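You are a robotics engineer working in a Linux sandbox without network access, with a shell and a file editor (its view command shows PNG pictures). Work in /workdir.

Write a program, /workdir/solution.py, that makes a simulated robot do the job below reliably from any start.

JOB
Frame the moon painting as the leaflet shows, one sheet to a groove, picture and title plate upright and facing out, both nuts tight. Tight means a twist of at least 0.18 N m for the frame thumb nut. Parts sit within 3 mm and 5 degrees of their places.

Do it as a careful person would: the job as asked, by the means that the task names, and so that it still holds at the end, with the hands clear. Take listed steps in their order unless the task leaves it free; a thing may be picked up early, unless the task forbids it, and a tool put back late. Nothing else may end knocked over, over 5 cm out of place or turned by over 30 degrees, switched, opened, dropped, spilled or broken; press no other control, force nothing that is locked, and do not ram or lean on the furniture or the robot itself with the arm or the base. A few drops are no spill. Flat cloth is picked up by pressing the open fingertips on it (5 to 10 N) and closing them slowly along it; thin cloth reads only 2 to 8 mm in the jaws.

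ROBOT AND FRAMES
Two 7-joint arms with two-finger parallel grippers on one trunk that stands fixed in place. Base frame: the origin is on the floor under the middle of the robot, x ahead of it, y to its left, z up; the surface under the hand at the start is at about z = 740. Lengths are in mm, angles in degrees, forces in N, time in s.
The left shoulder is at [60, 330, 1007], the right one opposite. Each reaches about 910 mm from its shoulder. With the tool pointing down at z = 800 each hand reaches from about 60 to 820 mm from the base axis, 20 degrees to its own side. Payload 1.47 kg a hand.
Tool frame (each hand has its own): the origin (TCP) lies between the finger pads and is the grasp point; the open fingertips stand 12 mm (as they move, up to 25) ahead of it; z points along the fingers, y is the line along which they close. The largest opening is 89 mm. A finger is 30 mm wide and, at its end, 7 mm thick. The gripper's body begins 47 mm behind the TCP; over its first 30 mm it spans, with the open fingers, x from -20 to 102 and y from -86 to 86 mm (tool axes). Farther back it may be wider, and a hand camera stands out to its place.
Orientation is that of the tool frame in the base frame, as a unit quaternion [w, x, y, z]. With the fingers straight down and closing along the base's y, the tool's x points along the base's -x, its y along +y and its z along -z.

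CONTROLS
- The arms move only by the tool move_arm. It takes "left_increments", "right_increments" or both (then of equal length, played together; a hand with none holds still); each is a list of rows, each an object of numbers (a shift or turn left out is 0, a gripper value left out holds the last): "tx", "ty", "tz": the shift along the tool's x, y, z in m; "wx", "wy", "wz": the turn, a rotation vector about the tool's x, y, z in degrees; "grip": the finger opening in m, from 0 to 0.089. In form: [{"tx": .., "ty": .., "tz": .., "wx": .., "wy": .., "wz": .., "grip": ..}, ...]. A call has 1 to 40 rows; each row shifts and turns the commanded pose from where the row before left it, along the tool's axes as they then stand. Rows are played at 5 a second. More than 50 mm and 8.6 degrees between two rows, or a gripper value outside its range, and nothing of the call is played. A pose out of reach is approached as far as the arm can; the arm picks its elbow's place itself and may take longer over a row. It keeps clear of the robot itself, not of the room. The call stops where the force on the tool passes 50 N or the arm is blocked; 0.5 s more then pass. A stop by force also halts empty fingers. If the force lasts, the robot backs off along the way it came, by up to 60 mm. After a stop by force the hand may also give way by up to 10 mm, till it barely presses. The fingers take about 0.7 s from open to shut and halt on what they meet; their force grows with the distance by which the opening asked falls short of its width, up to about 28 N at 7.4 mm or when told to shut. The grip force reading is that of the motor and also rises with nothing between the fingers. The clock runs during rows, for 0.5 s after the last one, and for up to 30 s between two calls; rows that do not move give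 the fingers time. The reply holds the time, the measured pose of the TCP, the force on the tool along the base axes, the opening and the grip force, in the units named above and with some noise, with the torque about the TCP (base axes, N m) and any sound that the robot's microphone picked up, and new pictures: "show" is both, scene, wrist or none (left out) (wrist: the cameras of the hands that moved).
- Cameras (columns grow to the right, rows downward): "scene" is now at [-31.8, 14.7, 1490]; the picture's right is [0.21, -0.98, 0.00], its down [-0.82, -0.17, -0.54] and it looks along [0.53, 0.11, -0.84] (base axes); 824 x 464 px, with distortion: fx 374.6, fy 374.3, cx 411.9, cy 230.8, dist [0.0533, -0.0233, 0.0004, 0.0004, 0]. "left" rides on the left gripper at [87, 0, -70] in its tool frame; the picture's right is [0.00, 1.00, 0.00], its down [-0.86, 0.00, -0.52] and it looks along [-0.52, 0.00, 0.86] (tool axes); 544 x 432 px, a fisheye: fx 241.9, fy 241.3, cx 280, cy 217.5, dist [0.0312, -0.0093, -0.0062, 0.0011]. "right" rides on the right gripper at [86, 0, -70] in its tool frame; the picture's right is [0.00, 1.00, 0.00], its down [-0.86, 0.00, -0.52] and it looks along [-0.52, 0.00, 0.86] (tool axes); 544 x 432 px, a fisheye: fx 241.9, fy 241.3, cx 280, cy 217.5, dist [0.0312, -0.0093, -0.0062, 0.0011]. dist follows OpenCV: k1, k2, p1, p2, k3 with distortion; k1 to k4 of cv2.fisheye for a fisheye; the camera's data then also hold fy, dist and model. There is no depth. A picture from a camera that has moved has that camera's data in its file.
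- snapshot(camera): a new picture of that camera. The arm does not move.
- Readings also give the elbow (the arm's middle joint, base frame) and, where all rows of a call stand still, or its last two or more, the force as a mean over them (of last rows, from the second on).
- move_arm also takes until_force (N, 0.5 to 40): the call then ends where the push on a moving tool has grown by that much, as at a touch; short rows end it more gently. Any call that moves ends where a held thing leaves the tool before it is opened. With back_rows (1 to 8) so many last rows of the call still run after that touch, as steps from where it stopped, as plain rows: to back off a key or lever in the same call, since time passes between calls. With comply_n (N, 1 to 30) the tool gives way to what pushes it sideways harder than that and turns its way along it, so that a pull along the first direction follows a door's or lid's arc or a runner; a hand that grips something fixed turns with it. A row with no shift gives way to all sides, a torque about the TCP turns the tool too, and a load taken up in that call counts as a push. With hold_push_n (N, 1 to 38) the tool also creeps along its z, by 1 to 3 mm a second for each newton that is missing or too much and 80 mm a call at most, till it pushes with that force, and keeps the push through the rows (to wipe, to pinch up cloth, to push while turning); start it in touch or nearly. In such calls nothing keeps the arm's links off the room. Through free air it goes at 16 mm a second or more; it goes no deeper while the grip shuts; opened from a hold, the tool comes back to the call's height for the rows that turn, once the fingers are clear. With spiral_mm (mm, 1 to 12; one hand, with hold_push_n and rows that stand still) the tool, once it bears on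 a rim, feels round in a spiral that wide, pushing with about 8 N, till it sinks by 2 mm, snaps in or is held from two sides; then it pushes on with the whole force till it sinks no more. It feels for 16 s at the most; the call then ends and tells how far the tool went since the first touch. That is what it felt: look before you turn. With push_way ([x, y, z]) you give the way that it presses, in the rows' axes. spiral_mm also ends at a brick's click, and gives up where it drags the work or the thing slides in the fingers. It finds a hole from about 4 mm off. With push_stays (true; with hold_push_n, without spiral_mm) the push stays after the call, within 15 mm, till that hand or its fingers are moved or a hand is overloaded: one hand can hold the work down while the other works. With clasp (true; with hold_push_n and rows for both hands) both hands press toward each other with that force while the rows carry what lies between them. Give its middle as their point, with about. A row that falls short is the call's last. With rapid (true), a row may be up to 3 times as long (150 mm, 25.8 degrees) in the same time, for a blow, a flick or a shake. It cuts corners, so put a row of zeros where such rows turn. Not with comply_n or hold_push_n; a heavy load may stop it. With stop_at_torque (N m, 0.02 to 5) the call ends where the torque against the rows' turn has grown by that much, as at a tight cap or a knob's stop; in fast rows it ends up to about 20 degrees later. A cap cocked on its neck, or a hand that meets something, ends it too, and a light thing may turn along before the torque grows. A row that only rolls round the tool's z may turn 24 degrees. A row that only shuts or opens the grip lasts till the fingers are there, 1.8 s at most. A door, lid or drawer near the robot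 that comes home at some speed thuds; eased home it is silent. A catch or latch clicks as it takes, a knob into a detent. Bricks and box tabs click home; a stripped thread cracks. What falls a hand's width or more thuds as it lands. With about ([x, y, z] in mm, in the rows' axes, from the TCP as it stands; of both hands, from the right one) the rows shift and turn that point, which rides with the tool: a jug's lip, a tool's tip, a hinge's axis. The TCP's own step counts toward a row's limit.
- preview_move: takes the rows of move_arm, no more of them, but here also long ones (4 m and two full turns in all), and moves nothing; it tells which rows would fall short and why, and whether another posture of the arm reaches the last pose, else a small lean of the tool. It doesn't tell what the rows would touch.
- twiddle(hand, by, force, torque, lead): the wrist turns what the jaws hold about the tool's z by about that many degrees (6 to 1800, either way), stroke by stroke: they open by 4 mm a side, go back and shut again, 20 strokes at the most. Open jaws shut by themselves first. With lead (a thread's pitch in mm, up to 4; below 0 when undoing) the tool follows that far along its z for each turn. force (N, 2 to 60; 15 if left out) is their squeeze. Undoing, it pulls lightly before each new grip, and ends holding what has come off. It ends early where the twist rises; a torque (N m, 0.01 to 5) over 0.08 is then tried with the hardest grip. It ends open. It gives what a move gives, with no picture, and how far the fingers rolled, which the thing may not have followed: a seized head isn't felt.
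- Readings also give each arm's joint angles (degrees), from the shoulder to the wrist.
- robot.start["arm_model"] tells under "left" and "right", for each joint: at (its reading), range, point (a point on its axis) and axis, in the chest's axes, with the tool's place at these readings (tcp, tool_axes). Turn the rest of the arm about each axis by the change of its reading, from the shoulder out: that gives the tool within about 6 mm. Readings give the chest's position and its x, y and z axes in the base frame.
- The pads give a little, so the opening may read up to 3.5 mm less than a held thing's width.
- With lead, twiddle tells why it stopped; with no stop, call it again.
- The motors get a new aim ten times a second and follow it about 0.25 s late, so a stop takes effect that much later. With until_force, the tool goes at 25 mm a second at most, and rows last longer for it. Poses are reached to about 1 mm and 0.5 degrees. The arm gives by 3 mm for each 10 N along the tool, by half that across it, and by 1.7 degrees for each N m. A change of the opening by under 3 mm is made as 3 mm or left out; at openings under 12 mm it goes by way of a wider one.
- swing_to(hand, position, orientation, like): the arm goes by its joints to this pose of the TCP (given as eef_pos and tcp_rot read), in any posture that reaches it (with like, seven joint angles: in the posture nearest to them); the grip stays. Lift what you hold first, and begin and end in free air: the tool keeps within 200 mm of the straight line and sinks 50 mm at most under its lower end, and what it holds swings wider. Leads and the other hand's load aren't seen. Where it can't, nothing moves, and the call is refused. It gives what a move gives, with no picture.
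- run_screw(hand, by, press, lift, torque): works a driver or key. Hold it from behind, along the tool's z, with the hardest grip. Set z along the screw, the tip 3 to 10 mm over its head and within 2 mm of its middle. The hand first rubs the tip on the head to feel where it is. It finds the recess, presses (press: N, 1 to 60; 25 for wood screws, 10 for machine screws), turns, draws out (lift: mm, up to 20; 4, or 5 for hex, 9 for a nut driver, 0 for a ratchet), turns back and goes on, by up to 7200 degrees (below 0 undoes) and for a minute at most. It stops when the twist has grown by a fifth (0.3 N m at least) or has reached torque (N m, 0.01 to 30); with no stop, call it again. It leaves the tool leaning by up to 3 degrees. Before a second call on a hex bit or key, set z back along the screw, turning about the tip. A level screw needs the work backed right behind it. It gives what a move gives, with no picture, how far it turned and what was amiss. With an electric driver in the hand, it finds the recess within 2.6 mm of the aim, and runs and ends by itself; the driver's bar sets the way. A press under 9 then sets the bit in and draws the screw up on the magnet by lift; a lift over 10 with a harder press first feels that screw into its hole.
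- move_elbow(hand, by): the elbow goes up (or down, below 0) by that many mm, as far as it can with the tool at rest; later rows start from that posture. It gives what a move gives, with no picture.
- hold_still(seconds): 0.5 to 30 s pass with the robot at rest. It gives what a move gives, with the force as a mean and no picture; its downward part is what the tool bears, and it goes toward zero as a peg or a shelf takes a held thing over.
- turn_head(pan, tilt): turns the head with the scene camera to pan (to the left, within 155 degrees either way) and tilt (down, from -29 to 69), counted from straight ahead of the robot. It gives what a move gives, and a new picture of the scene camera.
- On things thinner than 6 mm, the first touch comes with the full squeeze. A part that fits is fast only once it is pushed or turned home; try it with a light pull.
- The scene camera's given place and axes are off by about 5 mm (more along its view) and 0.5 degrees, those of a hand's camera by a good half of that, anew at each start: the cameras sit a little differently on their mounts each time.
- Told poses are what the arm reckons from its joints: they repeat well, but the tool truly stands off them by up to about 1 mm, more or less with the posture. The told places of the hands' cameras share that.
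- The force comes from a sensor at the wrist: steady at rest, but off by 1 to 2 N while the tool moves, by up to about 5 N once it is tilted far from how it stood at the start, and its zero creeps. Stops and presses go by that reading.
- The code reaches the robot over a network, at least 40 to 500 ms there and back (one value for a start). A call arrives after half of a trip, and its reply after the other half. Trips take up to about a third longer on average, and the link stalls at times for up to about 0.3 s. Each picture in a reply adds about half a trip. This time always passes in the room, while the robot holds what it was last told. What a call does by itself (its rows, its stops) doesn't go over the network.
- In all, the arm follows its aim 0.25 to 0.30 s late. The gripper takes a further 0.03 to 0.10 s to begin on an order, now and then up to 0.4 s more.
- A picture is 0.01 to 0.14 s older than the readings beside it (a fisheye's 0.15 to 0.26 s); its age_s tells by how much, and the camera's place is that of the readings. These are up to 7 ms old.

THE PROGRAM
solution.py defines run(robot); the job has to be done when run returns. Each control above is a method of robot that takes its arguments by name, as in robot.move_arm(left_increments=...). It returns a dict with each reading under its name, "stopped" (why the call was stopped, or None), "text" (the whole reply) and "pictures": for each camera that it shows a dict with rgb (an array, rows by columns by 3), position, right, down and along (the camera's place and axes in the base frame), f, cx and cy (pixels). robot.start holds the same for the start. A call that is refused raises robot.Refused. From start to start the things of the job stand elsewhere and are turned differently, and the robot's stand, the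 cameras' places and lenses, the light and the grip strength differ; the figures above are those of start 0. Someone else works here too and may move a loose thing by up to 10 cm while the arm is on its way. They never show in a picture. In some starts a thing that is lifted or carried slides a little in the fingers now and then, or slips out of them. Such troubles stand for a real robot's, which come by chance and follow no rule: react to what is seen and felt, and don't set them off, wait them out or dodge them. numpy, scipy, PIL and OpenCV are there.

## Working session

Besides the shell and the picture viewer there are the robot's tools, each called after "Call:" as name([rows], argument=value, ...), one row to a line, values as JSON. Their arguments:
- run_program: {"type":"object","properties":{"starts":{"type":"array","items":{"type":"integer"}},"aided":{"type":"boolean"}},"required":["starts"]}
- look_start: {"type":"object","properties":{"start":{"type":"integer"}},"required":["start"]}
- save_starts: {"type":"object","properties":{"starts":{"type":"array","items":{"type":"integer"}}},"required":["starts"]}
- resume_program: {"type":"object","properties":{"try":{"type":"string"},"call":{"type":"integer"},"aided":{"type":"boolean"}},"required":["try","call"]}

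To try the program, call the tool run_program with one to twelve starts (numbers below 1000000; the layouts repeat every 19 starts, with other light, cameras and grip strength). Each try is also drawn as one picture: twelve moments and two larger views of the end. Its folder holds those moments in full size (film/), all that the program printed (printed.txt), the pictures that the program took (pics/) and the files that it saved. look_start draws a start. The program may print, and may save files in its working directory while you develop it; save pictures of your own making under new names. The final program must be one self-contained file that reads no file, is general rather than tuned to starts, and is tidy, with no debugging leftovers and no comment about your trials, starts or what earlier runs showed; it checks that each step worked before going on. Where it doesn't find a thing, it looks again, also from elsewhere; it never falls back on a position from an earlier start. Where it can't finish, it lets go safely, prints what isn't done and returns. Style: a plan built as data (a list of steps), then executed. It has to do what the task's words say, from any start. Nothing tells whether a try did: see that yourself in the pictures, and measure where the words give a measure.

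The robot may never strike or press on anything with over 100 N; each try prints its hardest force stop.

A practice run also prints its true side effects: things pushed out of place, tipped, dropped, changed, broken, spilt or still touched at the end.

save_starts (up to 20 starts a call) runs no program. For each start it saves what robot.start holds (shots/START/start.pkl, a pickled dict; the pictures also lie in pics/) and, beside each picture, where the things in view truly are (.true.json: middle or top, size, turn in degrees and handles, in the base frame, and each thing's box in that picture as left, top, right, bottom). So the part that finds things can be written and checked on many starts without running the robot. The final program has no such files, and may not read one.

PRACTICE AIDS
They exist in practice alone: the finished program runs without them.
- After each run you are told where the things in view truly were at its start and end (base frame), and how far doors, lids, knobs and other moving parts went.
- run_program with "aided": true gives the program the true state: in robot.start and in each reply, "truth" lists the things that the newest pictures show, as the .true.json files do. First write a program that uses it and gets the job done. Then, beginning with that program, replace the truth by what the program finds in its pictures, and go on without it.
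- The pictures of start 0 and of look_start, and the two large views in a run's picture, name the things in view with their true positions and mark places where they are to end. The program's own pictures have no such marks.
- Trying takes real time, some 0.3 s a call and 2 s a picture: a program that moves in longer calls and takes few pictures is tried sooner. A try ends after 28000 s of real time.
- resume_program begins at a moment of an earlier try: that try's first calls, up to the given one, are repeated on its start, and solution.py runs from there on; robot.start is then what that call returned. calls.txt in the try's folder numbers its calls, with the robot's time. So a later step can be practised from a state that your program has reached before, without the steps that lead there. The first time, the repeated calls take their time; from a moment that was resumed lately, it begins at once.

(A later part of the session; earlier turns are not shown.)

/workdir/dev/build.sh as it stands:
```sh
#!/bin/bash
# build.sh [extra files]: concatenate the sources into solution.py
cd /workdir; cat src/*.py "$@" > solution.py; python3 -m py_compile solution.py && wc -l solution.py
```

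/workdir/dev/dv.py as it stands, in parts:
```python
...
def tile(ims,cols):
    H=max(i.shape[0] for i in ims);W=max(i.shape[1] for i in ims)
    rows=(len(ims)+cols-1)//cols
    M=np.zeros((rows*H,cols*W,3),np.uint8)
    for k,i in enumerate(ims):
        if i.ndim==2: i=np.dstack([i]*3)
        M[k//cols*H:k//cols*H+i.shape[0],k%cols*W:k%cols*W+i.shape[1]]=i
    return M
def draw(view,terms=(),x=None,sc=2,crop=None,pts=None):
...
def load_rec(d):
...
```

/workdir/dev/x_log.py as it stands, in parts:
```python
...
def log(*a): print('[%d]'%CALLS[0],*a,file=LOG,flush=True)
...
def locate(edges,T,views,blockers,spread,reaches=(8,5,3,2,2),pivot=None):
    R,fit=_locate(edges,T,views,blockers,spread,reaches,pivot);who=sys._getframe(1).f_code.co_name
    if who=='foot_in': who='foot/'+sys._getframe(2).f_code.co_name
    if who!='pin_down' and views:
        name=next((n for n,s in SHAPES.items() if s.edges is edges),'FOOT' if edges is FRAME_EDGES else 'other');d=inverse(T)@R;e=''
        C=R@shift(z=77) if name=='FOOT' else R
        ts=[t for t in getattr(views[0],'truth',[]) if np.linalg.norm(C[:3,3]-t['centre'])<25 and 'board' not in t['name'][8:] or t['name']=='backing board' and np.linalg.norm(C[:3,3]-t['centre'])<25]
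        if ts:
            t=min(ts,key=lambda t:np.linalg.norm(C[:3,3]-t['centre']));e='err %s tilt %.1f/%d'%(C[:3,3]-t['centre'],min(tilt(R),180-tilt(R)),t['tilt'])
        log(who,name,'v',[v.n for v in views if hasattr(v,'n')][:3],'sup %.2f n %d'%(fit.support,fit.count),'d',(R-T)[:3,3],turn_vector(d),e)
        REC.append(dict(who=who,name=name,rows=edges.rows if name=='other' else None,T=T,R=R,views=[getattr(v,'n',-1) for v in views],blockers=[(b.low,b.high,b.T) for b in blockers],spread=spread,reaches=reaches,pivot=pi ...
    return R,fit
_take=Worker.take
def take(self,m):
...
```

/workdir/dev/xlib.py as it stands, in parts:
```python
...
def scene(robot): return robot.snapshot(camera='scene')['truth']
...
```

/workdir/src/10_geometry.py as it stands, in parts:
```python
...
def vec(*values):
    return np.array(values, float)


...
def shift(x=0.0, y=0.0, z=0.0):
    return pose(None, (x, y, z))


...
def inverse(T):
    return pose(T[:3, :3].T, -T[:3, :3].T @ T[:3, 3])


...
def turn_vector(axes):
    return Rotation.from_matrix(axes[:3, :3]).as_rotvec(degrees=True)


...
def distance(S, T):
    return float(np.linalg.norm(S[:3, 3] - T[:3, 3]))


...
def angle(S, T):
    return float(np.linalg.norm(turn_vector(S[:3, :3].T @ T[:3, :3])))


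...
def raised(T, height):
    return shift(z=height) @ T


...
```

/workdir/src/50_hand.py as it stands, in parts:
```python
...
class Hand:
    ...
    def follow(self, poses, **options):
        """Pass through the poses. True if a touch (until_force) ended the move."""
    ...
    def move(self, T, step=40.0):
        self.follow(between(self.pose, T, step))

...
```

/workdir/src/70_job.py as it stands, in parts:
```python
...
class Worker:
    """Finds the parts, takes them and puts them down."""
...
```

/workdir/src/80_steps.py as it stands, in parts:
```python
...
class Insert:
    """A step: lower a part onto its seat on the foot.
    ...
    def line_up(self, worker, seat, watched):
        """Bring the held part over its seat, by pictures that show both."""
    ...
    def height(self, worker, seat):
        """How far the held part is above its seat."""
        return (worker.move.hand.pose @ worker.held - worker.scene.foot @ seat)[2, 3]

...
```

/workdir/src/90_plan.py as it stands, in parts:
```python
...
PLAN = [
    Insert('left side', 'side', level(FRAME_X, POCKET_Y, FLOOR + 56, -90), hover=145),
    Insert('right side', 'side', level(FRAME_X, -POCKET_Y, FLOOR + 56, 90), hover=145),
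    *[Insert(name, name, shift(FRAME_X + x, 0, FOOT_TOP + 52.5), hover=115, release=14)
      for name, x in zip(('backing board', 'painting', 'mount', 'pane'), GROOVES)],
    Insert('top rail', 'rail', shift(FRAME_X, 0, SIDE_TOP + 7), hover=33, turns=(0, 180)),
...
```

```bash
cd /workdir && cat > dev/lg.sh <<'EOF'
#!/bin/bash
# lg.sh run [from [to]]: short log
awk -v a=${2:-28} -v b=${3:-9999} '{n=substr($1,2)+0; if(n>=a&&n<=b||$1!~/^\[/)print}' /workdir/runs/$1/log.txt | grep -v "move 2  p" | sed -E 's/ +/ /g; s/\[ /[/g; s/ \]/]/g; s/-0\.([] ])/0\1/g; s/ elb [0-9]+//; s/stopped in row/row/' | cut -c1-${W:-150}
EOF
chmod +x dev/lg.sh; dev/lg.sh 026_start3 | head -60; echo; dev/lg.sh 026_start9 | head -105
```

```text
[32] sight SIDE v [12] sup 0.90 n 122 d [-1.5 -0.4 0] [0. 0. -0.5] err [-0.4 -0.7 -0.9] tilt 0.0/0
[35] t116 l move 12 until_=5 p [578.5 297.1 857.5] F [0. 0. 0.4] T [0.0, 0.02, 0.0] op 60.0 
[36] sight SIDE v [13] sup 0.90 n 122 d [-0.1 0.3 0.2] [0. 0. -0.2] err [-0.5 -0.4 -0.7] tilt 0.0/0
[41] foot/line_up FOOT v [14] sup 0.97 n 126 d [-0.7 -0.1 0.1] [0. 0.1 -0.3] err [0.8 -0.3 -0.9] tilt 0.1/0
[41] sight_held SIDE v [14] sup 0.68 n 108 d [-0.3 0. 0.8] [-0.1 0.6 0.] err [0.4 -0.3 0.1] tilt 0.6/1
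[41] sight_held SIDE v [14] sup 0.69 n 105 d [-0.5 -1. 0.4] [-0.1 -0.6 0.] err [0.2 -1.3 -5.3] tilt 0.7/1
[41] sight_held SIDE v [14] sup 0.51 n 122 d [0.1 -0.5 -0.5] [0. -0.5 0.] err [0.8 2.8 -1.] tilt 5.4/1
[41] sight_held SIDE v [14] sup 0.42 n 122 d [0. -0.1 0.7] [0.1 1.2 0] err [0.7 -4.1 0.2] tilt 4.9/1
[41] sight_held SIDE v [14] sup 0.51 n 110 d [-0.6 -4. 0.2] [0 -0.7 0.] err [0.1 0.7 -0.5] tilt 0.8/1
[41] sight_held SIDE v [14] sup 0.73 n 103 d [-0.4 3.9 -0.4] [-0.1 1.3 0.] err [0.3 -1.4 -1.1] tilt 1.2/1
[45] foot/line_up FOOT v [15] sup 0.90 n 123 d [0.2 -1. -0.1] [0 0. 0.1] err [0.9 -1.3 -1.] tilt 0.0/0
[45] sight_held SIDE v [15] sup 0.76 n 103 d [-0.1 0.4 0.4] [-0.1 -0.2 0.] err [0.5 -1.3 -0.6] tilt 0.4/1
[49] foot/line_up FOOT v [16] sup 0.89 n 123 d [-0.2 0.2 0.] [0. 0.1 -0.1] err [0.8 -1.2 -0.9] tilt 0.1/0
[49] sight_held SIDE v [16] sup 0.81 n 103 d [0. 0.2 0.3] [-0.1 -0.1 0.] err [1.2 -1.3 -1.2] tilt 0.6/1
[50] t142 l move 40 until_=3.5 p [481. 285.7 1000.] F [0.9 -0.3 0.5] T [0.05, 0.13, 0.0] op 36.0 row 9: TOUCH 
[51] t154 l move 3 hold_p=6 spiral=2.5 p [479.8 286.2 920.] F [0. -0.3 -0.3] T [0.0, -0.01, 0.01] op 36.0 
[52] t158 l move 17 until_=3.5 p [480.4 286.1 878.2] F [-0.1 -0.3 -0.5] T [0.07, 0.0, 0.01] op 36.0 row 16: TOUCH 
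[53] t159 l move 3 until_=10 p [480.7 285.8 873.4] F [-2.5 -0.2 6.3] T [0.11, 0.19, 0.04] op 36.0 
[56] check SIDE v [17] sup 0.80 n 99 d [0.4 -0.8 -0.3] [0.1 0 0] err [0.1 -2.3 -1.2] tilt 0.1/0
[56] TAKE side left pitch 0 w 36 cost 0.0 at [1.1 -178.5 56.2] tilt 0 to [36.8 -82.1 72.] cpu 17
[59] sight SIDE v [18] sup 0.90 n 122 d [-0.4 1.6 -0.1] [0 0. -1.2] err [1. 1.4 -0.9] tilt 0.1/0
[61] t179 l move 12 until_=5 p [441.8 26.4 857.8] F [0.2 -0.1 0.] T [0.01, 0.03, 0.0] op 59.7 
[62] sight SIDE v [19] sup 0.93 n 122 d [-0.2 0. 0.2] [0 0. -0.1] err [0.8 1.4 -0.7] tilt 0.1/0
[71] foot/line_up FOOT v [20] sup 0.90 n 123 d [0.8 1.2 -0.2] [0. -0.1 0.1] err [0.3 0.1 -1.2] tilt 0.1/0
[72] foot/anchored FOOT v [21] sup 0.96 n 211 d [0.7 0.1 -0.3] [-0.1 0 0.4] err [1.1 0.2 -1.2] tilt 0.1/0
[72] sight_held SIDE v [20, 21] sup 0.90 n 206 d [0.1 0.1 0.7] [0. 0.4 0.] err [0.7 0.4 -1.3] tilt 0.5/1
[73] t204 l move 40 until_=3.5 p [479.7 122.2 1000.3] F [0.1 0.4 0.7] T [0.02, -0.03, 0.01] op 36.0 row 9: TOUCH 
[74] t216 l move 3 hold_p=6 spiral=2.5 p [479.7 124.2 919.8] F [0.2 -0.1 -0.5] T [0.02, 0.0, 0.0] op 36.0 
[75] t220 l move 17 until_=3.5 p [479.3 123.1 873.9] F [0.1 0.2 0.3] T [-0.03, -0.01, 0.01] op 36.0 row 17: TOUCH 
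[79] check SIDE v [22] sup 0.84 n 97 d [-0.3 1.2 0.1] [0 0.1 0.] err [0.2 1.4 -1.] tilt 0.1/0
[79] TAKE backing board left pitch 0 w 2 cost 0.0 at [57. 290.9 56.4] tilt 3 to [47.6 0.9 73.8] cpu 17
[83] in_stand SHEET v [24] sup 0.69 n 100 d [0.2 0.3 0.] [0. 0.3 0.1] err [1.6 0.1 -0.6] tilt 3.1/4
[87] t248 l move 8 until_=5 p [504.2 494.3 872.2] F [0.2 -0.1 0.1] T [0.0, 0.04, 0.01] op 27.5 
[88] in_stand SHEET v [25] sup 0.68 n 79 d [-0.1 0.7 0] [0 -0.1 -0.1] err [1.5 0.8 -0.6] tilt 3.2/4
[95] foot/line_up FOOT v [26] sup 1.00 n 185 d [-0.8 -0.7 0.] [0. 0 0.4] err [0.6 -0.6 -0.9] tilt 0.0/0
[95] sight_held SHEET v [26] sup 0.92 n 93 d [-0.3 0.6 0.1] [0.2 0. 0.] err [1. 0.5 -0.8] tilt 0.3/0
[96] t266 l move 34 until_=3.5 p [489.7 202.6 996.4] F [-0.2 0.1 0.4] T [-0.03, -0.02, 0.01] op 2.3 row 5: TOUCH 
[99] foot/line_up FOOT v [27] sup 0.99 n 185 d [0.1 0.3 0.3] [0 0 0] err [0.7 -0.2 -0.7] tilt 0.0/0
[99] sight_held SHEET v [27] sup 0.85 n 93 d [0 0.2 0.1] [0 0.1 0] err [1. 1.4 -0.8] tilt 0.3/0
[100] t272 l move 34 until_=3.5 p [489.6 202.3 996.4] F [-0.1 0.3 0.4] T [-0.04, -0.02, 0.01] op 2.3 row 5: TOUCH 
[105] foot/line_up FOOT v [28] sup 1.00 n 185 d [0 -0.2 0.2] [0 0 0] err [0.6 -0.4 -0.8] tilt 0.0/0
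[105] sight_held SHEET v [28] sup 0.83 n 93 d [-0.1 0.4 0.1] [0.1 0.1 0] err [0.3 1.6 -0.4] tilt 0.1/0
[106] t280 l move 34 until_=3.5 p [489.7 203. 996.2] F [0.1 -0.2 0.3] T [-0.06, 0.02, 0.0] op 2.3 row 6: TOUCH 
[111] foot/line_up FOOT v [29] sup 1.00 n 185 d [0 -0.4 0.1] [0 0 0] err [0.6 -0.8 -0.8] tilt 0.0/0
[111] sight_held SHEET v [29] sup 0.86 n 93 d [0 0. 0.1] [-0.1 0. 0] err [0.8 2.3 -1.1] tilt 0.2/0
[112] t288 l move 34 until_=3.5 p [490.6 200.7 996.3] F [0.2 -0.2 0.6] T [0.02, 0.02, 0.01] op 2.3 row 6: TOUCH 
[117] foot/line_up FOOT v [30] sup 0.98 n 185 d [0. 0.7 0.1] [0. 0 0] err [0.7 -0.2 -0.9] tilt 0.0/0
[117] sight_held SHEET v [30] sup 0.84 n 93 d [0 0.1 0.1] [0. 0. 0.] err [0.4 1.9 -0.5] tilt 0.2/0
[118] t296 l move 34 until_=3.5 p [490.9 202.9 996.1] F [0.2 -0.3 0.7] T [-0.03, 0.01, 0.01] op 2.3 row 6: TOUCH 
[122] foot/line_up FOOT v [31] sup 1.00 n 185 d [-0.1 -0.4 0.] [0. 0 0.] err [0.5 -0.6 -1.] tilt 0.0/0
[122] sight_held SHEET v [31] sup 0.81 n 93 d [0 -0.1 0.1] [0 0. 0.] err [0. 1.9 -0.8] tilt 0.2/1
[123] t303 l move 34 until_=3.5 p [489.4 202.2 996.1] F [0.3 -0.2 0.4] T [0.02, 0.05, 0.02] op 2.3 row 6: TOUCH 
[123] SAY Stopped: the backing board does not go in. Not done: backing board, painting, mount, pane, top rail, left nut, left nut tight, right nut, ri
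[125] sight_held SHEET v [32] sup 0.92 n 93 d [0. -0.2 0.1] [-0.1 0 0] err [0.8 2.2 -0.4] tilt 0.4/1
[129] t314 l move 10 until_=3 p [504.1 493.4 882.8] F [0.1 -0.1 0.2] T [-0.03, 0.0, 0.0] op 2.3 row 3: TOUCH 
[132] END real 425 cpu 18 pics 33

[32] sight SIDE v [12] sup 0.93 n 122 d [0. -0.7 0.1] [0. 0 0.2] err [0.2 -0.6 -0.4] tilt 0.0/0
[36] t108 l move 12 until_=5 p [396.1 352.1 857.7] F [-0.2 0. 0.1] T [0.0, -0.03, 0.0] op 60.1 
[37] sight SIDE v [13] sup 0.88 n 122 d [-0.1 0 0.8] [0 0 -0.2] err [0. -0.6 0.3] tilt 0.1/0
[46] foot/line_up FOOT v [14] sup 0.96 n 222 d [0.3 0.3 -0.6] [0 -0.1 -0.1] err [0.4 -0.5 -1.1] tilt 0.1/0
[47] foot/anchored FOOT v [15] sup 0.97 n 252 d [0.2 -1.4 -0.7] [0. 0 0.1] err [0.7 -1.9 -1.1] tilt 0.0/0
[47] sight_held SIDE v [14, 15] sup 0.92 n 180 d [0.3 -0.4 0.2] [0.1 0.1 0.] err [0.2 0. 0.1] tilt 0.3/0
[48] t135 l move 40 until_=3.5 p [532. 216.1 1000.4] F [-0.3 0. 0.2] T [0.02, -0.01, 0.0] op 35.9 row 9: TOUCH 
[49] t148 l move 3 hold_p=6 spiral=2.5 p [531. 216.9 927.5] F [0.3 0.8 -0.8] T [0.05, -0.04, -0.01] op 35.9 
[50] t149 l move 20 until_=3.5 p [532.6 216.8 926.9] F [-0.7 0.8 -0.8] T [0.04, -0.01, -0.01] op 35.9 row 3: TOUCH 
[51] t154 l move 20 until_=10 p [531.5 215.9 873.7] F [-0.7 1.3 5.1] T [-0.08, -0.03, -0.02] op 35.9 
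[55] check SIDE v [16] sup 0.94 n 106 d [-1.3 -0.4 0.6] [0.1 -0.2 -0.1] err [0. -0.5 -0.5] tilt 0.3/0
[55] TAKE side right pitch -15 w 36 cost 0.0 at [130.2 -117.4 56.1] tilt 0 to [37.7 -81.1 71.4] cpu 15
[61] sight SIDE v [18] sup 0.88 n 122 d [-0.5 -0.2 0.1] [0. 0 0.2] err [0.8 -2.1 -0.3] tilt 0.1/0
[64] t184 r move 12 until_=5 p [611.8 14.4 857.7] F [-0.2 0.3 0.] T [-0.04, -0.04, 0.0] op 60.1 
[65] sight SIDE v [19] sup 0.92 n 122 d [-0.4 0.2 0.4] [0. 0 0.3] err [0.4 -1.9 0.1] tilt 0.1/0
[74] foot/line_up FOOT v [20] sup 0.98 n 173 d [-0.6 -1.8 0.2] [0 0.1 0.2] err [0. -1.3 -0.3] tilt 0.1/0
[75] foot/anchored FOOT v [21] sup 1.00 n 214 d [0.4 1.2 -0.6] [-0.1 0. 0.1] err [0.4 0. -1.1] tilt 0.1/0
[75] sight_held SIDE v [20, 21] sup 0.88 n 171 d [-1. -1.4 -0.1] [0.1 -0.1 0.] err [0.8 -2.5 -0.1] tilt 0.3/1
[76] t209 r move 40 until_=3.5 p [525. 49. 1000.4] F [0.2 0.7 0.] T [-0.02, -0.07, -0.01] op 35.9 row 8: TOUCH 
[77] t219 r move 3 hold_p=6 spiral=2.5 p [524.7 49.8 919.9] F [-0.2 0.6 -0.3] T [-0.08, -0.01, 0.01] op 35.9 
[78] t222 r move 17 until_=3.5 p [524.5 49.3 885.8] F [0. 1.3 -0.7] T [-0.07, 0.01, 0.0] op 35.9 row 14: TOUCH 
[79] t224 r move 5 until_=10 p [524.8 49.5 873.8] F [-2.1 0.1 2.1] T [-0.09, -0.11, 0.0] op 35.9 
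[83] check SIDE v [22] sup 0.98 n 105 d [0.2 0 0.3] [0 -0.1 -0.1] err [0.6 -1.4 0.] tilt 0.1/0
[83] TAKE backing board left pitch 0 w 2 cost 0.0 at [57.1 291.2 56.2] tilt 3 to [47.3 -1.2 74.1] cpu 15
[88] in_stand SHEET v [24] sup 0.99 n 79 d [-1.4 0.2 -0.1] [0 -1.3 -0.2] err [0.3 -0.3 -0.3] tilt 4.6/4
[92] t250 l move 8 until_=5 p [563.7 424. 872.7] F [0.2 -0.3 -0.1] T [0.05, 0.03, 0.0] op 28.3 
[93] in_stand SHEET v [25] sup 0.96 n 79 d [0. 0. 0.] [0 -0.1 0] err [0.3 -0.3 -0.3] tilt 4.7/4
[102] foot/line_up FOOT v [26] sup 0.96 n 185 d [0.5 0.3 -0.1] [0. 0 0] err [0.4 -1.1 -0.5] tilt 0.0/0
[103] foot/anchored FOOT v [27] sup 0.98 n 181 d [0.3 -0.8 -0.7] [0 0. 0.2] err [0.7 -1.8 -1.1] tilt 0.0/0
[103] sight_held SHEET v [26, 27] sup 0.88 n 170 d [0.1 -0.3 1.4] [0.2 0.1 0] err [-0.4 -1. 0.9] tilt 0.3/0
[104] t273 l move 34 until_=3.5 p [539. 132.9 996.7] F [0.2 0. 1.] T [0.03, 0.04, 0.0] op 2.3 row 6: TOUCH 
[109] foot/line_up FOOT v [28] sup 0.96 n 185 d [-0.1 -0.3 -0.1] [0. 0 0.1] err [0.2 -1.4 -0.5] tilt 0.0/0
[110] foot/anchored FOOT v [29] sup 0.98 n 180 d [0.4 -0.6 -0.7] [0 0. 0.2] err [0.7 -1.9 -1.1] tilt 0.0/0
[110] sight_held SHEET v [28, 29] sup 0.88 n 168 d [0. -0.2 0.3] [-0.2 0. 0] err [-0.3 -1.4 1.] tilt 0.4/0
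[111] t287 l move 33 until_=3.5 p [537.7 131.9 905.2] F [0.4 -0.3 -0.2] T [0.05, 0.05, 0.0] op 2.3 
[115] check SHEET v [30] sup 1.00 n 51 d [0.5 0 0.] [0. 0.1 -0.1] err [0.5 -0.1 -0.5] tilt 0.1/0
[115] TAKE painting left pitch -20 w 2 cost 0.0 at [-44.4 -290.3 56.4] tilt 0 to [41. -1.2 74.] cpu 16
[120] in_stand SHEET v [32] sup 0.51 n 58 d [-0.9 0. 0.] [0. -0.9 0.2] err [-0.7 -1.8 -0.1] tilt 0.4/5
[123] t309 l move 8 until_=5 p [432.2 -148.8 871.3] F [0.6 -0.6 0.7] T [0.12, 0.08, -0.02] op 27.9 
[124] in_stand SHEET v [33] sup 0.49 n 48 d [-0.1 0. 0] [0. -0.1 0.] err [-0.8 -1.8 -0.1] tilt 0.5/5
[133] foot/line_up FOOT v [34] sup 0.94 n 157 d [0 0.2 0.2] [0 0 -0.1] err [0.2 -1.1 -0.3] tilt 0.0/0
[134] foot/anchored FOOT v [35] sup 0.97 n 145 d [0.5 -1. -0.7] [0. 0. 0.2] err [0.7 -2.1 -1.2] tilt 0.0/0
[134] sight_held SHEET v [34, 35] sup 0.78 n 148 d [0.1 0.9 1.2] [0 0.1 0] err [0.1 -1.9 0.6] tilt 0.1/0
[135] t332 l move 32 until_=3.5 p [532.1 134.9 995.2] F [0.5 -0.3 1.5] T [0.05, 0.09, -0.04] op 2.3 row 6: TOUCH 
[139] foot/line_up FOOT v [36] sup 0.96 n 157 d [0.3 0.1 0.1] [0 0 0.1] err [0.5 -1. -0.3] tilt 0.0/0
[140] foot/anchored FOOT v [37] sup 0.99 n 145 d [0.3 -1.2 -0.8] [0. 0 0.2] err [0.8 -2.2 -1.2] tilt 0.0/0
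[140] sight_held SHEET v [36, 37] sup 0.80 n 146 d [0. 0.1 0.3] [-0.3 0.1 0] err [0.3 -0.9 0.5] tilt 0.3/0
[141] t345 l move 32 until_=3.5 p [531.7 135.5 909.6] F [0.6 -0.6 0.3] T [0.12, 0.08, -0.03] op 2.3 
[145] check SHEET v [38] sup 1.00 n 55 d [0.5 0 0.] [0. 0.2 0.1] err [0.3 -0.5 -0.3] tilt 0.1/0
[145] TAKE mount left pitch 0 w 2 cost 0.0 at [-44.5 291.2 56.3] tilt 0 to [34.7 -0.9 74.1] cpu 16
[150] in_stand SHEET v [40] sup 0.36 n 100 d [-0.2 0. 0.] [0 -0.1 0.] err [0. 0.2 -0.1] tilt 0.1/5
[154] t368 l move 8 until_=5 p [458.8 428.3 871.9] F [0.3 -0.5 -0.1] T [0.08, 0.04, 0.0] op 27.9 
[155] in_stand SHEET v [41] sup 0.43 n 78 d [0 -0.5 0] [0. 0 0.2] err [0 -0.3 -0.1] tilt 0.1/5
[164] foot/line_up FOOT v [42] sup 0.95 n 185 d [-0.4 0.1 0.1] [0 0 0] err [0. -0.9 -0.4] tilt 0.1/0
[165] foot/anchored FOOT v [43] sup 0.96 n 146 d [0.1 -0.9 -0.5] [0 0 0.1] err [0.2 -1.9 -1.] tilt 0.0/0
[165] sight_held SHEET v [42, 43] sup 0.81 n 164 d [0.1 -0.1 1.] [0. 0.1 0.] err [-0.4 -1.4 0.3] tilt 0.1/0
[166] t397 l move 34 until_=3.5 p [525. 133.5 904.9] F [-0.1 -0.5 0.] T [0.07, -0.01, 0.0] op 2.3 
[170] check SHEET v [44] sup 1.00 n 51 d [0.7 0 0.] [0. 0.3 0] err [0.4 -0.1 -0.3] tilt 0.3/0
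[170] TAKE pane left pitch -20 w 2 cost 0.0 at [62.4 -290.3 56.8] tilt 3 to [27.8 -0.8 74.1] cpu 16
[175] in_stand SHEET v [46] sup 0.64 n 79 d [1. 0.3 -0.1] [0 1. 0] err [0.9 -1.3 0.3] tilt 3.7/4
[179] t420 l move 8 until_=5 p [537.4 -153.3 872.6] F [0.4 -0.8 0.7] T [0.14, 0.06, -0.02] op 27.9 
[180] in_stand SHEET v [47] sup 0.64 n 69 d [0.1 0.1 0.] [0. 0.1 0] err [1. -1.3 0.3] tilt 3.8/4
[187] foot/line_up FOOT v [48] sup 0.95 n 150 d [0.2 0.1 0.4] [0. 0 0] err [0.3 -0.9 0] tilt 0.0/0
[188] foot/anchored FOOT v [49] sup 0.97 n 146 d [0.5 -0.7 -0.8] [0. 0. 0.1] err [0.8 -1.6 -1.3] tilt 0.0/0
[188] sight_held SHEET v [48, 49] sup 0.65 n 147 d [0.3 1.3 -0.2] [1. 0 0] err [-0.3 -0.5 -0.3] tilt 1.1/0
[188] sight_held SHEET v [48, 49] sup 0.54 n 148 d [0.3 1.2 0.2] [0.7 0 0] err [-0.4 -2.5 -4.5] tilt 0.8/0
[188] sight_held SHEET v [48, 49] sup 0.48 n 151 d [0.2 0.2 -0.3] [0.4 0 0] err [-0.6 -6.9 -0.2] tilt 5.7/0
[188] sight_held SHEET v [48, 49] sup 0.60 n 145 d [0.1 -1.2 0.] [-0.8 0 0] err [-0.2 2.1 0.4] tilt 5.2/0
[188] sight_held SHEET v [48, 49] sup 0.53 n 148 d [0.3 1.2 -0.2] [0.6 0 0] err [-0.5 -5.4 1.5] tilt 0.7/0
[188] sight_held SHEET v [48, 49] sup 0.67 n 146 d [0.2 -0.5 -0.6] [-0.9 0. 0.] err [-0.2 2.3 -2.4] tilt 1.0/0
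[188] sight_held SHEET v [48, 49] sup 0.33 n 160 d [0.2 -0.7 0.1] [-0.4 0 0] err [-0.9 -15.1 -4.8] tilt 12.5/0
[188] sight_held SHEET v [48, 49] sup 0.42 n 146 d [0.2 -0.1 0.1] [0. 0 0] err [0 6.3 -4.2] tilt 12.0/0
[192] foot/line_up FOOT v [50] sup 0.93 n 147 d [0.2 -0.6 0.2] [0 0 0.] err [0.5 -1.5 -0.2] tilt 0.0/0
[193] foot/anchored FOOT v [51] sup 0.96 n 147 d [0.2 -0.1 -0.7] [0. 0. 0.1] err [0.8 -1.6 -1.2] tilt 0.0/0
[193] sight_held SHEET v [50, 51] sup 0.63 n 145 d [0.2 1.2 1.] [0.6 0 0] err [0.7 0.1 1.1] tilt 0.5/1
[193] sight_held SHEET v [50, 51] sup 0.61 n 149 d [0.2 1.2 0.] [0.6 0 0] err [0.6 -1.8 -4.5] tilt 0.6/1
[193] sight_held SHEET v [50, 51] sup 0.52 n 150 d [0.2 1.2 0.1] [0.6 0. 0] err [0.5 -5.2 0.2] tilt 5.5/1
[193] sight_held SHEET v [50, 51] sup 0.56 n 144 d [0. -1.2 0] [-0.9 0 0] err [0.8 2.9 0.5] tilt 5.0/1
[193] sight_held SHEET v [50, 51] sup 0.55 n 148 d [0.2 1.2 -0.2] [0.3 0 0] err [0.5 -4.6 1.7] tilt 0.2/1
[193] sight_held SHEET v [50, 51] sup 0.63 n 146 d [0. -1.1 -0.6] [-1.1 0 0] err [0.7 2.4 -2.4] tilt 1.2/1
[193] sight_held SHEET v [50, 51] sup 0.38 n 155 d [0.3 3.4 -1.2] [1. 0. 0] err [0.3 -10.4 -6.] tilt 11.1/1
[193] sight_held SHEET v [50, 51] sup 0.41 n 144 d [0. -0.2 0.] [-0.1 0 0] err [1. 6.9 -4.] tilt 11.8/1
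[194] t447 l move 33 until_=3.5 p [518.5 135.3 994.8] F [0.2 -0.6 1.2] T [0.09, 0.04, -0.02] op 2.3 row 7: TOUCH 
[199] foot/line_up FOOT v [52] sup 0.99 n 145 d [-0.2 0.2 0.3] [0 0. 0.1] err [0.4 -1.3 -0.2] tilt 0.0/0
[200] foot/anchored FOOT v [53] sup 0.96 n 146 d [0.5 -0.4 -0.7] [0. 0. -0.1] err [0.8 -1.7 -1.2] tilt 0.0/0
[200] sight_held SHEET v [52, 53] sup 0.65 n 146 d [-0.1 -1.2 -0.9] [-0.5 0 0] err [0.1 -1.2 0] tilt 0.5/2
[200] sight_held SHEET v [52, 53] sup 0.63 n 147 d [0.1 0.4 0.3] [0.4 0. 0] err [0.2 -1.4 -3.5] tilt 0.4/2
[200] sight_held SHEET v [52, 53] sup 0.51 n 150 d [0. 1. -0.1] [0.6 0 0] err [0 -4.2 0.8] tilt 5.5/2
[200] sight_held SHEET v [52, 53] sup 0.56 n 144 d [0 -1.1 -0.2] [-0.9 0 0] err [0.4 4.1 1.2] tilt 5.0/2
[200] sight_held SHEET v [52, 53] sup 0.61 n 148 d [0.1 2. 0.2] [0.3 0 0] err [0.1 -2.6 2.9] tilt 0.2/2
[200] sight_held SHEET v [52, 53] sup 0.55 n 147 d [0 -0.6 0.] [-0.6 0 0] err [0.4 4.1 -1.] tilt 0.7/2
[200] sight_held SHEET v [52, 53] sup 0.45 n 155 d [0.2 2.9 -0.9] [0.6 0. 0] err [-0.2 -9.6 -5.1] tilt 11.5/2
[200] sight_held SHEET v [52, 53] sup 0.44 n 143 d [0 0.1 -0.3] [0.3 0 0] err [0.5 8.1 -3.4] tilt 12.2/2
[201] t455 l move 32 until_=3.5 p [518.9 136.1 995.4] F [0.2 -0.8 0.7] T [0.11, 0.04, -0.02] op 2.3 row 6: TOUCH 
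[206] foot/line_up FOOT v [54] sup 0.99 n 147 d [0.2 -0.2 0.2] [0. 0 -0.2] err [0.5 -1.5 -0.3] tilt 0.0/0
[207] foot/anchored FOOT v [55] sup 0.97 n 147 d [0.3 -0.2 -0.8] [0. 0. 0.1] err [0.8 -1.7 -1.3] tilt 0.0/0
[207] sight_held SHEET v [54, 55] sup 0.64 n 145 d [0.1 0.7 0.8] [0.2 0. 0] err [0 0.2 0.9] tilt 0.3/1
[207] sight_held SHEET v [54, 55] sup 0.57 n 148 d [0.1 0.8 -0.1] [0.6 0. 0] err [0 -1.5 -4.7] tilt 0.6/1
[207] sight_held SHEET v [54, 55] sup 0.52 n 151 d [0.1 0.8 -0.7] [0.7 0. 0] err [-0.2 -4.8 -0.5] tilt 5.3/1
[207] sight_held SHEET v [54, 55] sup 0.60 n 144 d [0 -1.7 0.3] [-0.9 0. 0] err [0.1 3.1 0.8] tilt 5.1/1
[207] sight_held SHEET v [54, 55] sup 0.55 n 148 d [0.1 0.6 -0.4] [0.1 0. 0.] err [-0.2 -4.5 1.5] tilt 0.3/1
[207] sight_held SHEET v [54, 55] sup 0.62 n 145 d [0 -1.3 -0.5] [-0.8 0. 0] err [0.1 2.9 -2.2] tilt 0.8/1
[207] sight_held SHEET v [54, 55] sup 0.52 n 160 d [0.2 3.8 -1.7] [1.6 0.1 0] err [-0.3 -9.3 -6.5] tilt 10.4/1
[207] sight_held SHEET v [54, 55] sup 0.43 n 144 d [0. -0.5 -0.1] [-0.3 0 0] err [0.2 7.3 -4.2] tilt 11.7/1
[208] t464 l move 33 until_=3.5 p [518.3 136.7 994.8] F [0.2 -0.5 0.8] T [0.12, 0.03, -0.01] op 2.3 row 7: TOUCH 
```

```bash
cd /workdir && cat > dev/x_probe.py <<'EOF'


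_lower=Insert.lower
DONE=set()
def probe(self,worker,seat,entry,xs,ys):
    hand=worker.move.hand;goal=worker.scene.foot@seat@inverse(worker.held);F=worker.scene.foot[:3,:3];out=[]
    for x in xs:
        row=''
        for y in ys:
            g=shift(*F@vec(x,y,0))@goal
            hand.follow([raised(hand.pose,entry+9-self.height(worker,seat)),raised(g,entry+9),raised(g,entry+6),raised(g,entry+3)])
            hit=hand.follow([raised(g,entry+h) for h in (1,-1,-3,-5,-7)],until_force=2.5)
            row+=' %5.1f'%(self.height(worker,seat)-entry) if hit else '     .'
        out.append('x %4.1f '%x+row)
    log('PROBE',self.title,'ys',ys,'\n'+'\n'.join(out))
    hand.follow([raised(hand.pose,entry+9-self.height(worker,seat))])
def lower(self,worker,seat):
    if self.title not in DONE and self.title in('left side','right side','backing board'):
        DONE.add(self.title)
        if self.name=='side': probe(self,worker,seat,126,[-1.5,-1,-.5,0,.5,1,1.5],[-1.5,-1,-.5,0,.5,1,1.5])
        else: probe(self,worker,seat,106.5,[-2.4,-1.6,-.8,0,.8,1.6,2.4],[-2.4,-1.8,-1.2,-.6,0,.6,1.2,1.8,2.4])
        self.line_up(worker,seat,True)
    return _lower(self,worker,seat)
Insert.lower=lower
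del PLAN[3:]
EOF
python3 - <<'EOF'
p='/workdir/dev/x_log.py';s=open(p).read()
s=s.replace("        log(who,name,'v',","        if who=='sight_held': HELD.append((R,fit.support,fit.count,e))\n        else: log(who,name,'v',")
s=s.replace("_take=Worker.take","""HELD=[]
_sh=Worker.sight_held
def sight_held(self,views,*a):
    HELD.clear();old=self.held
    try: return _sh(self,views,*a)
    finally:
        R=views[0].tool@self.held;h=min(HELD,key=lambda h:distance(h[0],R)+angle(h[0],R));d=self.held@inverse(old)
        log('held v',[v.n for v in views],'sup %.2f n %d x%d'%(h[1],h[2],len(HELD)),'d',(self.held-old)[:3,3],turn_vector(d),h[3])
Worker.sight_held=sight_held
_take=Worker.take""")
s=s.replace("'sup %.2f n %d'%(fit.support,fit.count),'d',(R-T)[:3,3],turn_vector(d),e)","'sup %.2f n %d'%(fit.support,fit.count),'d %.1f/%.1f'%(distance(R,T),angle(R,T)),e)")
open(p,'w').write(s)
EOF
dev/build.sh dev/x_log.py dev/x_probe.py
cat > /tmp/a.py <<'EOF'
exec(open('/workdir/dev/dv.py').read())
R=load_rec('026_start9');V=R['V']
cv2.imwrite('/tmp/a.png',tile([draw(V[i],sc=1.5,crop=(100,40,460,360)) for i in (46,47,48,49,43,35)],3))
EOF
python3 /tmp/a.py
```

```text
1679 solution.py
```

View /tmp/a.png

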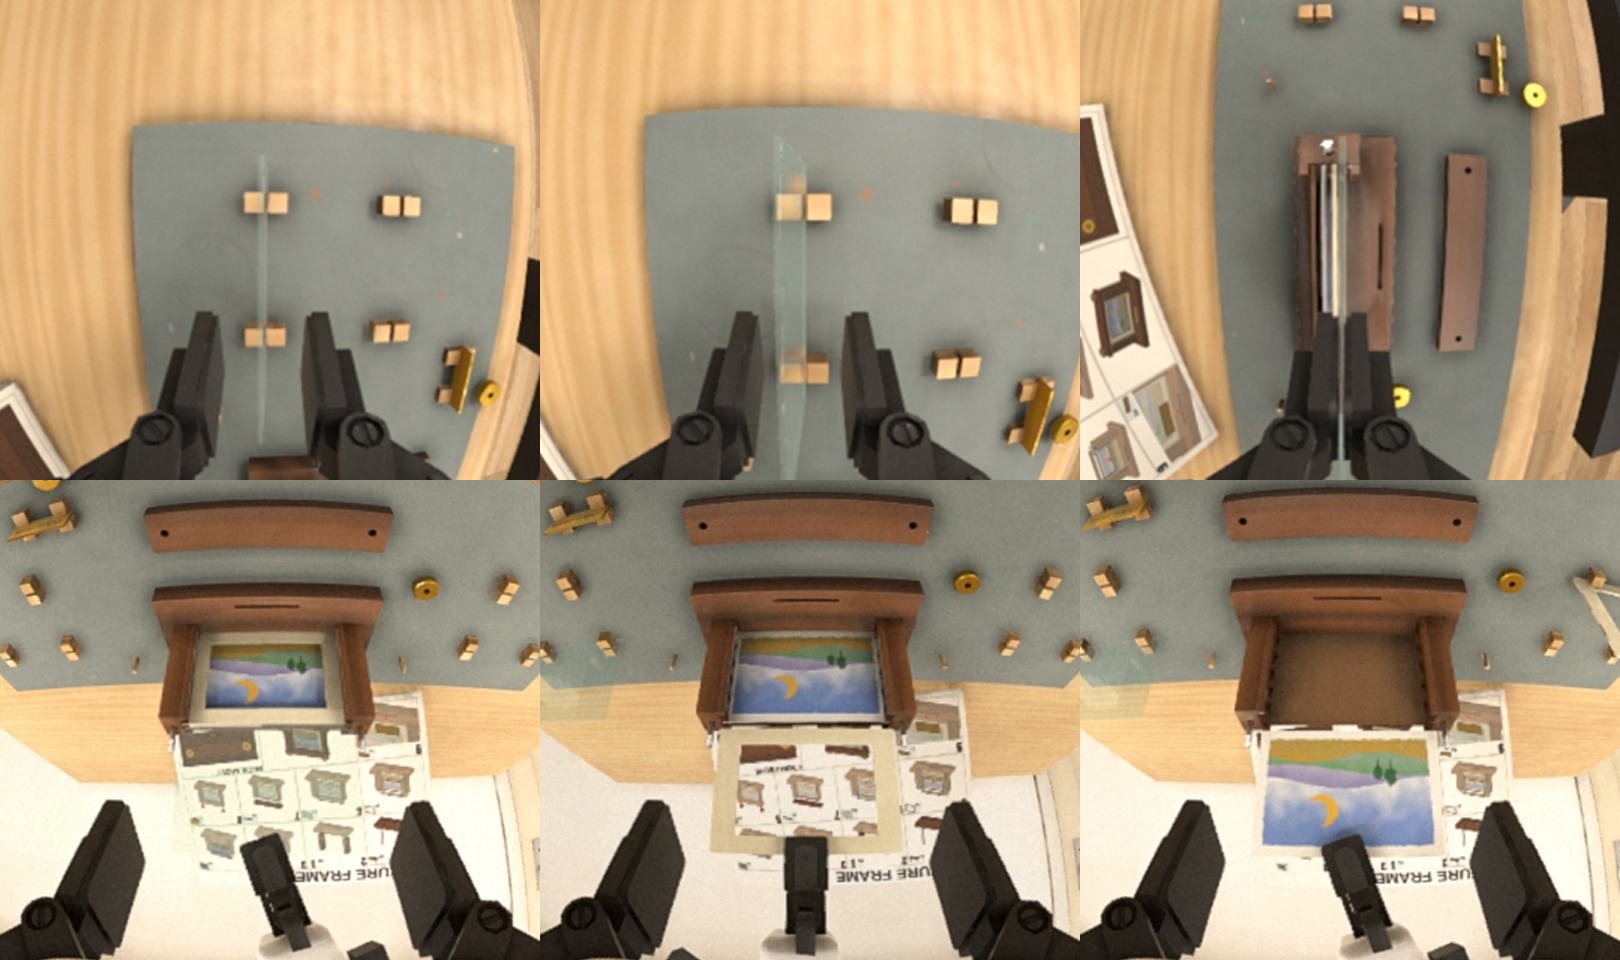

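Call:
run_program(starts=[9], aided=true)

```text
start 9: the program ran to its end; ended at 397 s after 238 calls; force stops 0; side effects: frame side1 is still touched; picture: runs/027_start9/film.png
truly, at the start (base frame, mm): frame foot middle [520.0, 135.0, 829.0], turned -93.0 degrees; grooved frame side middle [396.0, 353.0, 808.0], turned 33.0 degrees; grooved frame side middle [614.0, 14.0, 808.0], turned -39.0 degrees; backing board middle [560.0, 424.0, 808.0], turned -93.0 degrees; moon painting middle [434.0, -151.0, 808.0], turned -93.0 degrees; window mount middle [460.0, 428.0, 808.0], turned -93.0 degrees; acrylic pane middle [540.0, -156.0, 808.0], turned -93.0 degrees; frame top rail middle [405.0, 140.0, 759.0], turned -93.0 degrees; title plate middle [367.0, -48.0, 767.0], turned -93.0 degrees; frame thumb nut middle [471.0, 289.0, 759.0], turned 88.0 degrees; frame thumb nut middle [325.0, -22.0, 759.0], turned 128.0 degrees; picture frame board middle [490.0, 137.0, 757.0], turned -93.0 degrees
truly, at the end (base frame, mm): frame foot middle [522.0, 139.0, 829.0], turned -92.0 degrees; grooved frame side middle [533.0, 220.0, 824.0], turned -92.0 degrees; grooved frame side middle [615.0, 10.0, 830.0], turned -40.0 degrees; backing board middle [559.0, 424.0, 808.0], turned -93.0 degrees; moon painting middle [433.0, -151.0, 808.0], turned -93.0 degrees; window mount middle [459.0, 428.0, 808.0], turned -93.0 degrees; acrylic pane middle [542.0, -156.0, 808.0], turned -93.0 degrees; frame top rail middle [405.0, 140.0, 759.0], turned -93.0 degrees; title plate middle [367.0, -48.0, 767.0], turned -93.0 degrees; frame thumb nut middle [471.0, 289.0, 759.0], turned 88.0 degrees; frame thumb nut middle [325.0, -22.0, 759.0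], turned 128.0 degrees; picture frame board middle [490.0, 137.0, 757.0], turned -93.0 degrees; picture frame leaflet middle [832.0, 175.0, 873.0], turned -76.0 degrees
Stopped: the right hand did not get to its pose. Not done: right side, backing board.
The hands could not be cleared: the right hand did not get to its pose.
```

```bash
cd /workdir && grep -A8 PROBE runs/027_start9/log.txt | cut -c1-120; grep -v "until_" runs/027_start9/log.txt | tail -22 | cut -c1-150; tail -22 runs/027_start9/all.txt | cut -c1-140
```

```text
[150] PROBE left side ys [-1.5, -1, -0.5, 0, 0.5, 1, 1.5] 
x -1.5    2.3   2.0   2.0   1.9   2.1   1.8   1.9
x -1.0      .   1.6   2.0   2.0   2.1   1.9   1.8
x -0.5      .   1.7   1.8   1.7   1.7   1.7   1.8
x  0.0    1.4     .   1.5   1.4   1.4   1.5   1.5
x  0.5      .   1.3   1.3   1.3   1.5   1.2   1.3
x  1.0      .   1.3   1.3   1.3   1.1     .   1.2
x  1.5      .     .   1.0   0.9   1.1   1.1   1.1
[156] foot/line_up FOOT v [18] sup 0.95 n 218 d 2.2/0.2 err [ 0.3 -1.2 -0.9] tilt 0.1/0
[162] held v [20, 21] sup 0.91 n 199 x1 d [ 0.   0.1 -0.2] [-0.1 -0.2 -0. ] err [ 0.5 -0.7  0.8] tilt 0.2/1
[164]   t295 l move 3 hold_p=6 spiral=2.5 p [533.1 222.  919.4] F [ 0.3 -0.5 -0.4] T [0.07, 0.05, -0.01] op 35.9 elb 1294  
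[171] foot/line_up FOOT v [22] sup 0.94 n 222 d 1.3/0.4 err [ 0.1 -1.  -0.8] tilt 0.1/0
[172] foot/anchored FOOT v [23] sup 0.98 n 254 d 1.1/0.1 err [ 0.5 -1.8 -1.1] tilt 0.0/0
[172] held v [22, 23] sup 0.90 n 199 x1 d [ 0.1 -0.  -0.2] [-0.  -0.2 -0. ] err [-0.4 -0.8  0.9] tilt 0.4/0
[174]   t323 l move 3 hold_p=6 spiral=2.5 p [533.2 222.  919. ] F [ 0.2 -0.9 -0.5] T [0.05, 0.05, 0.0] op 35.9 elb 1293  
[176]   t328 l move 2  p [532.5 221.7 872.8] F [ 0.3 -0.6 -0.1] T [0.09, 0.05, 0.0] op 49.6 elb 1288  
[179] check SIDE v [24] sup 0.97 n 104 d 0.8/0.2 err [-0.3 -0.1 -0.3] tilt 0.2/0
[179] TAKE side right pitch -15 w 36 cost 0.0 at [ 130.1 -117.4   56. ] tilt 0 to [ 40.2 -77.6  71.6] cpu 16
[180]   t334 r move 2  p [ 370.   181.9 1039.1] F [-0.3  0.   0.3] T [-0.01, -0.02, 0.0] op 60.1 elb 1289  
[184]   t350 r move 2  p [611.5  15.  928.4] F [-0.2  0.5  0.3] T [-0.06, -0.03, -0.01] op 60.1 elb 1213  
[185] sight SIDE v [26] sup 0.93 n 122 d 0.9/0.4 err [ 0.4 -2.1 -0.3] tilt 0.1/0
[190] sight SIDE v [27] sup 0.93 n 122 d 0.6/0.3 err [ 0.3 -1.9  0.2] tilt 0.1/0
[192]   t360 r move 2  p [611.1  15.3 857.5] F [-0.2  0.6  0.2] T [-0.08, -0.02, -0.01] op 35.9 elb 1198  
[196]   t376 l move 2  p [ 365.1   62.1 1038. ] F [ 1.  -0.8  0.3] T [0.09, 0.15, 0.06] op 88.4 elb 1278  
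[200] foot/line_up FOOT v [28] sup 0.96 n 177 d 1.3/0.0 err [ 0.2 -2.3 -0.3] tilt 0.0/0
[201] foot/anchored FOOT v [29] sup 0.97 n 215 d 1.4/0.1 err [ 0.2 -0.9 -0.6] tilt 0.0/0
[201] held v [28, 29] sup 0.74 n 174 x1 d [-1.7 -0.8  0.1] [ 0.1 -0.  -0. ] err [ 2.  -2.1 -0.1] tilt 0.3/1
[202]   t384 r move 4  p [ 526.6   50.7 1010.8] F [-3.2 -0.7 10.4] T [-0.24, 0.14, -0.02] op 35.9 elb 1272  
[202] SAY Stopped: the right hand did not get to its pose. Not done: right side, backing board.
[204] SAY The hands could not be cleared: the right hand did not get to its pose.
[204] END real 624 cpu 16 pics 30
183 r follow travel 2 [611.6, 14.9, 928.0] [-18.09, 6.73, 139.51] [51.0, 37.0, -21.0, 76.0, -2.0, 65.0, 75.0]
184 r grip take 2 [611.5, 15.0, 928.4] [-18.09, 6.73, 139.51] [51.0, 37.0, -21.0, 76.0, -2.0, 65.0, 75.0]
185 r look look 1 [611.6, 15.0, 928.4] [-18.09, 6.73, 139.51] [51.0, 37.0, -21.0, 76.0, -2.0, 65.0, 75.0]
186 r follow settle 4 [611.6, 15.2, 902.9] [-18.57, 6.44, 139.84] [51.0, 37.0, -21.0, 80.0, -3.0, 60.0, 76.0]
187 r follow settle 3 [611.0, 13.7, 904.3] [-18.57, 6.44, 139.84] [51.0, 37.0, -21.0, 80.0, -3.0, 60.0, 75.0]
188 r follow settle 3 [610.4, 14.6, 903.1] [-18.57, 6.44, 139.84] [51.0, 37.0, -20.0, 80.0, -3.0, 60.0, 76.0]
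189 r follow touch 12 [611.2, 14.1, 859.2] [-18.57, 6.44, 139.84] [51.0, 40.0, -20.0, 83.0, -2.0, 55.0, 76.0]
190 r look look 1 [611.3, 14.2, 859.7] [-18.57, 6.44, 139.84] [51.0, 40.0, -20.0, 83.0, -2.0, 55.0, 76.0]
191 r follow touch 1 [611.0, 15.1, 857.3] [-18.09, 6.73, 139.51] [51.0, 40.0, -20.0, 82.0, -2.0, 56.0, 77.0]
192 r grip take 2 [611.1, 15.3, 857.5] [-18.09, 6.73, 139.51] [51.0, 40.0, -20.0, 82.0, -2.0, 56.0, 77.0]
193 r follow move 4 [610.8, 15.1, 887.9] [-18.09, 6.58, 139.52] [51.0, 38.0, -20.0, 80.0, -2.0, 59.0, 76.0]
194 r follow travel 31 [526.1, 51.9, 1017.0] [12.05, 11.15, -91.41] [33.0, 17.0, 3.0, 90.0, 12.0, 64.0, -57.0]
195 l follow travel 27 [365.2, 61.9, 1038.0] [-0.23, -35.02, -1.98] [29.0, -34.0, 21.0, 145.0, -20.0, 44.0, -122.0]
196 l grip watch 2 [365.1, 62.1, 1038.0] [-0.35, -34.91, -1.98] [29.0, -34.0, 21.0, 145.0, -20.0, 44.0, -122.0]
197 r follow settle 3 [527.5, 51.7, 1017.3] [11.53, 11.28, -91.51] [32.0, 18.0, 3.0, 89.0, 12.0, 65.0, -57.0]
198 r follow settle 3 [527.2, 51.3, 1016.4] [12.43, 11.53, -91.37] [32.0, 17.0, 3.0, 90.0, 12.0, 64.0, -57.0]
199 r follow settle 3 [526.7, 51.7, 1017.7] [11.54, 11.28, -91.43] [32.0, 18.0, 3.0, 89.0, 12.0, 65.0, -57.0]
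200 r look look 1 [526.7, 51.7, 1018.1] [11.54, 11.28, -91.43] [32.0, 18.0, 3.0, 89.0, 12.0, 65.0, -57.0]
201 l look look 1 [365.1, 62.1, 1038.0] [-0.35, -34.91, -1.98] [29.0, -34.0, 20.0, 145.0, -20.0, 44.0, -122.0]
202 r follow probe 4 [526.6, 50.7, 1010.8] [12.43, 11.66, -91.36] [32.0, 17.0, 4.0, 91.0, 12.0, 63.0, -57.0]
203 l follow travel 27 [279.8, 570.6, 1097.2] [-0.29, 0.14, 129.95] [-13.0, -33.0, -24.0, 122.0, -13.0, 88.0, -84.0]
204 r follow travel 33 [612.2, 12.8, 879.2] [-18.24, 7.47, 139.32] [51.0, 39.0, -21.0, 81.0, -2.0, 59.0, 76.0]
```

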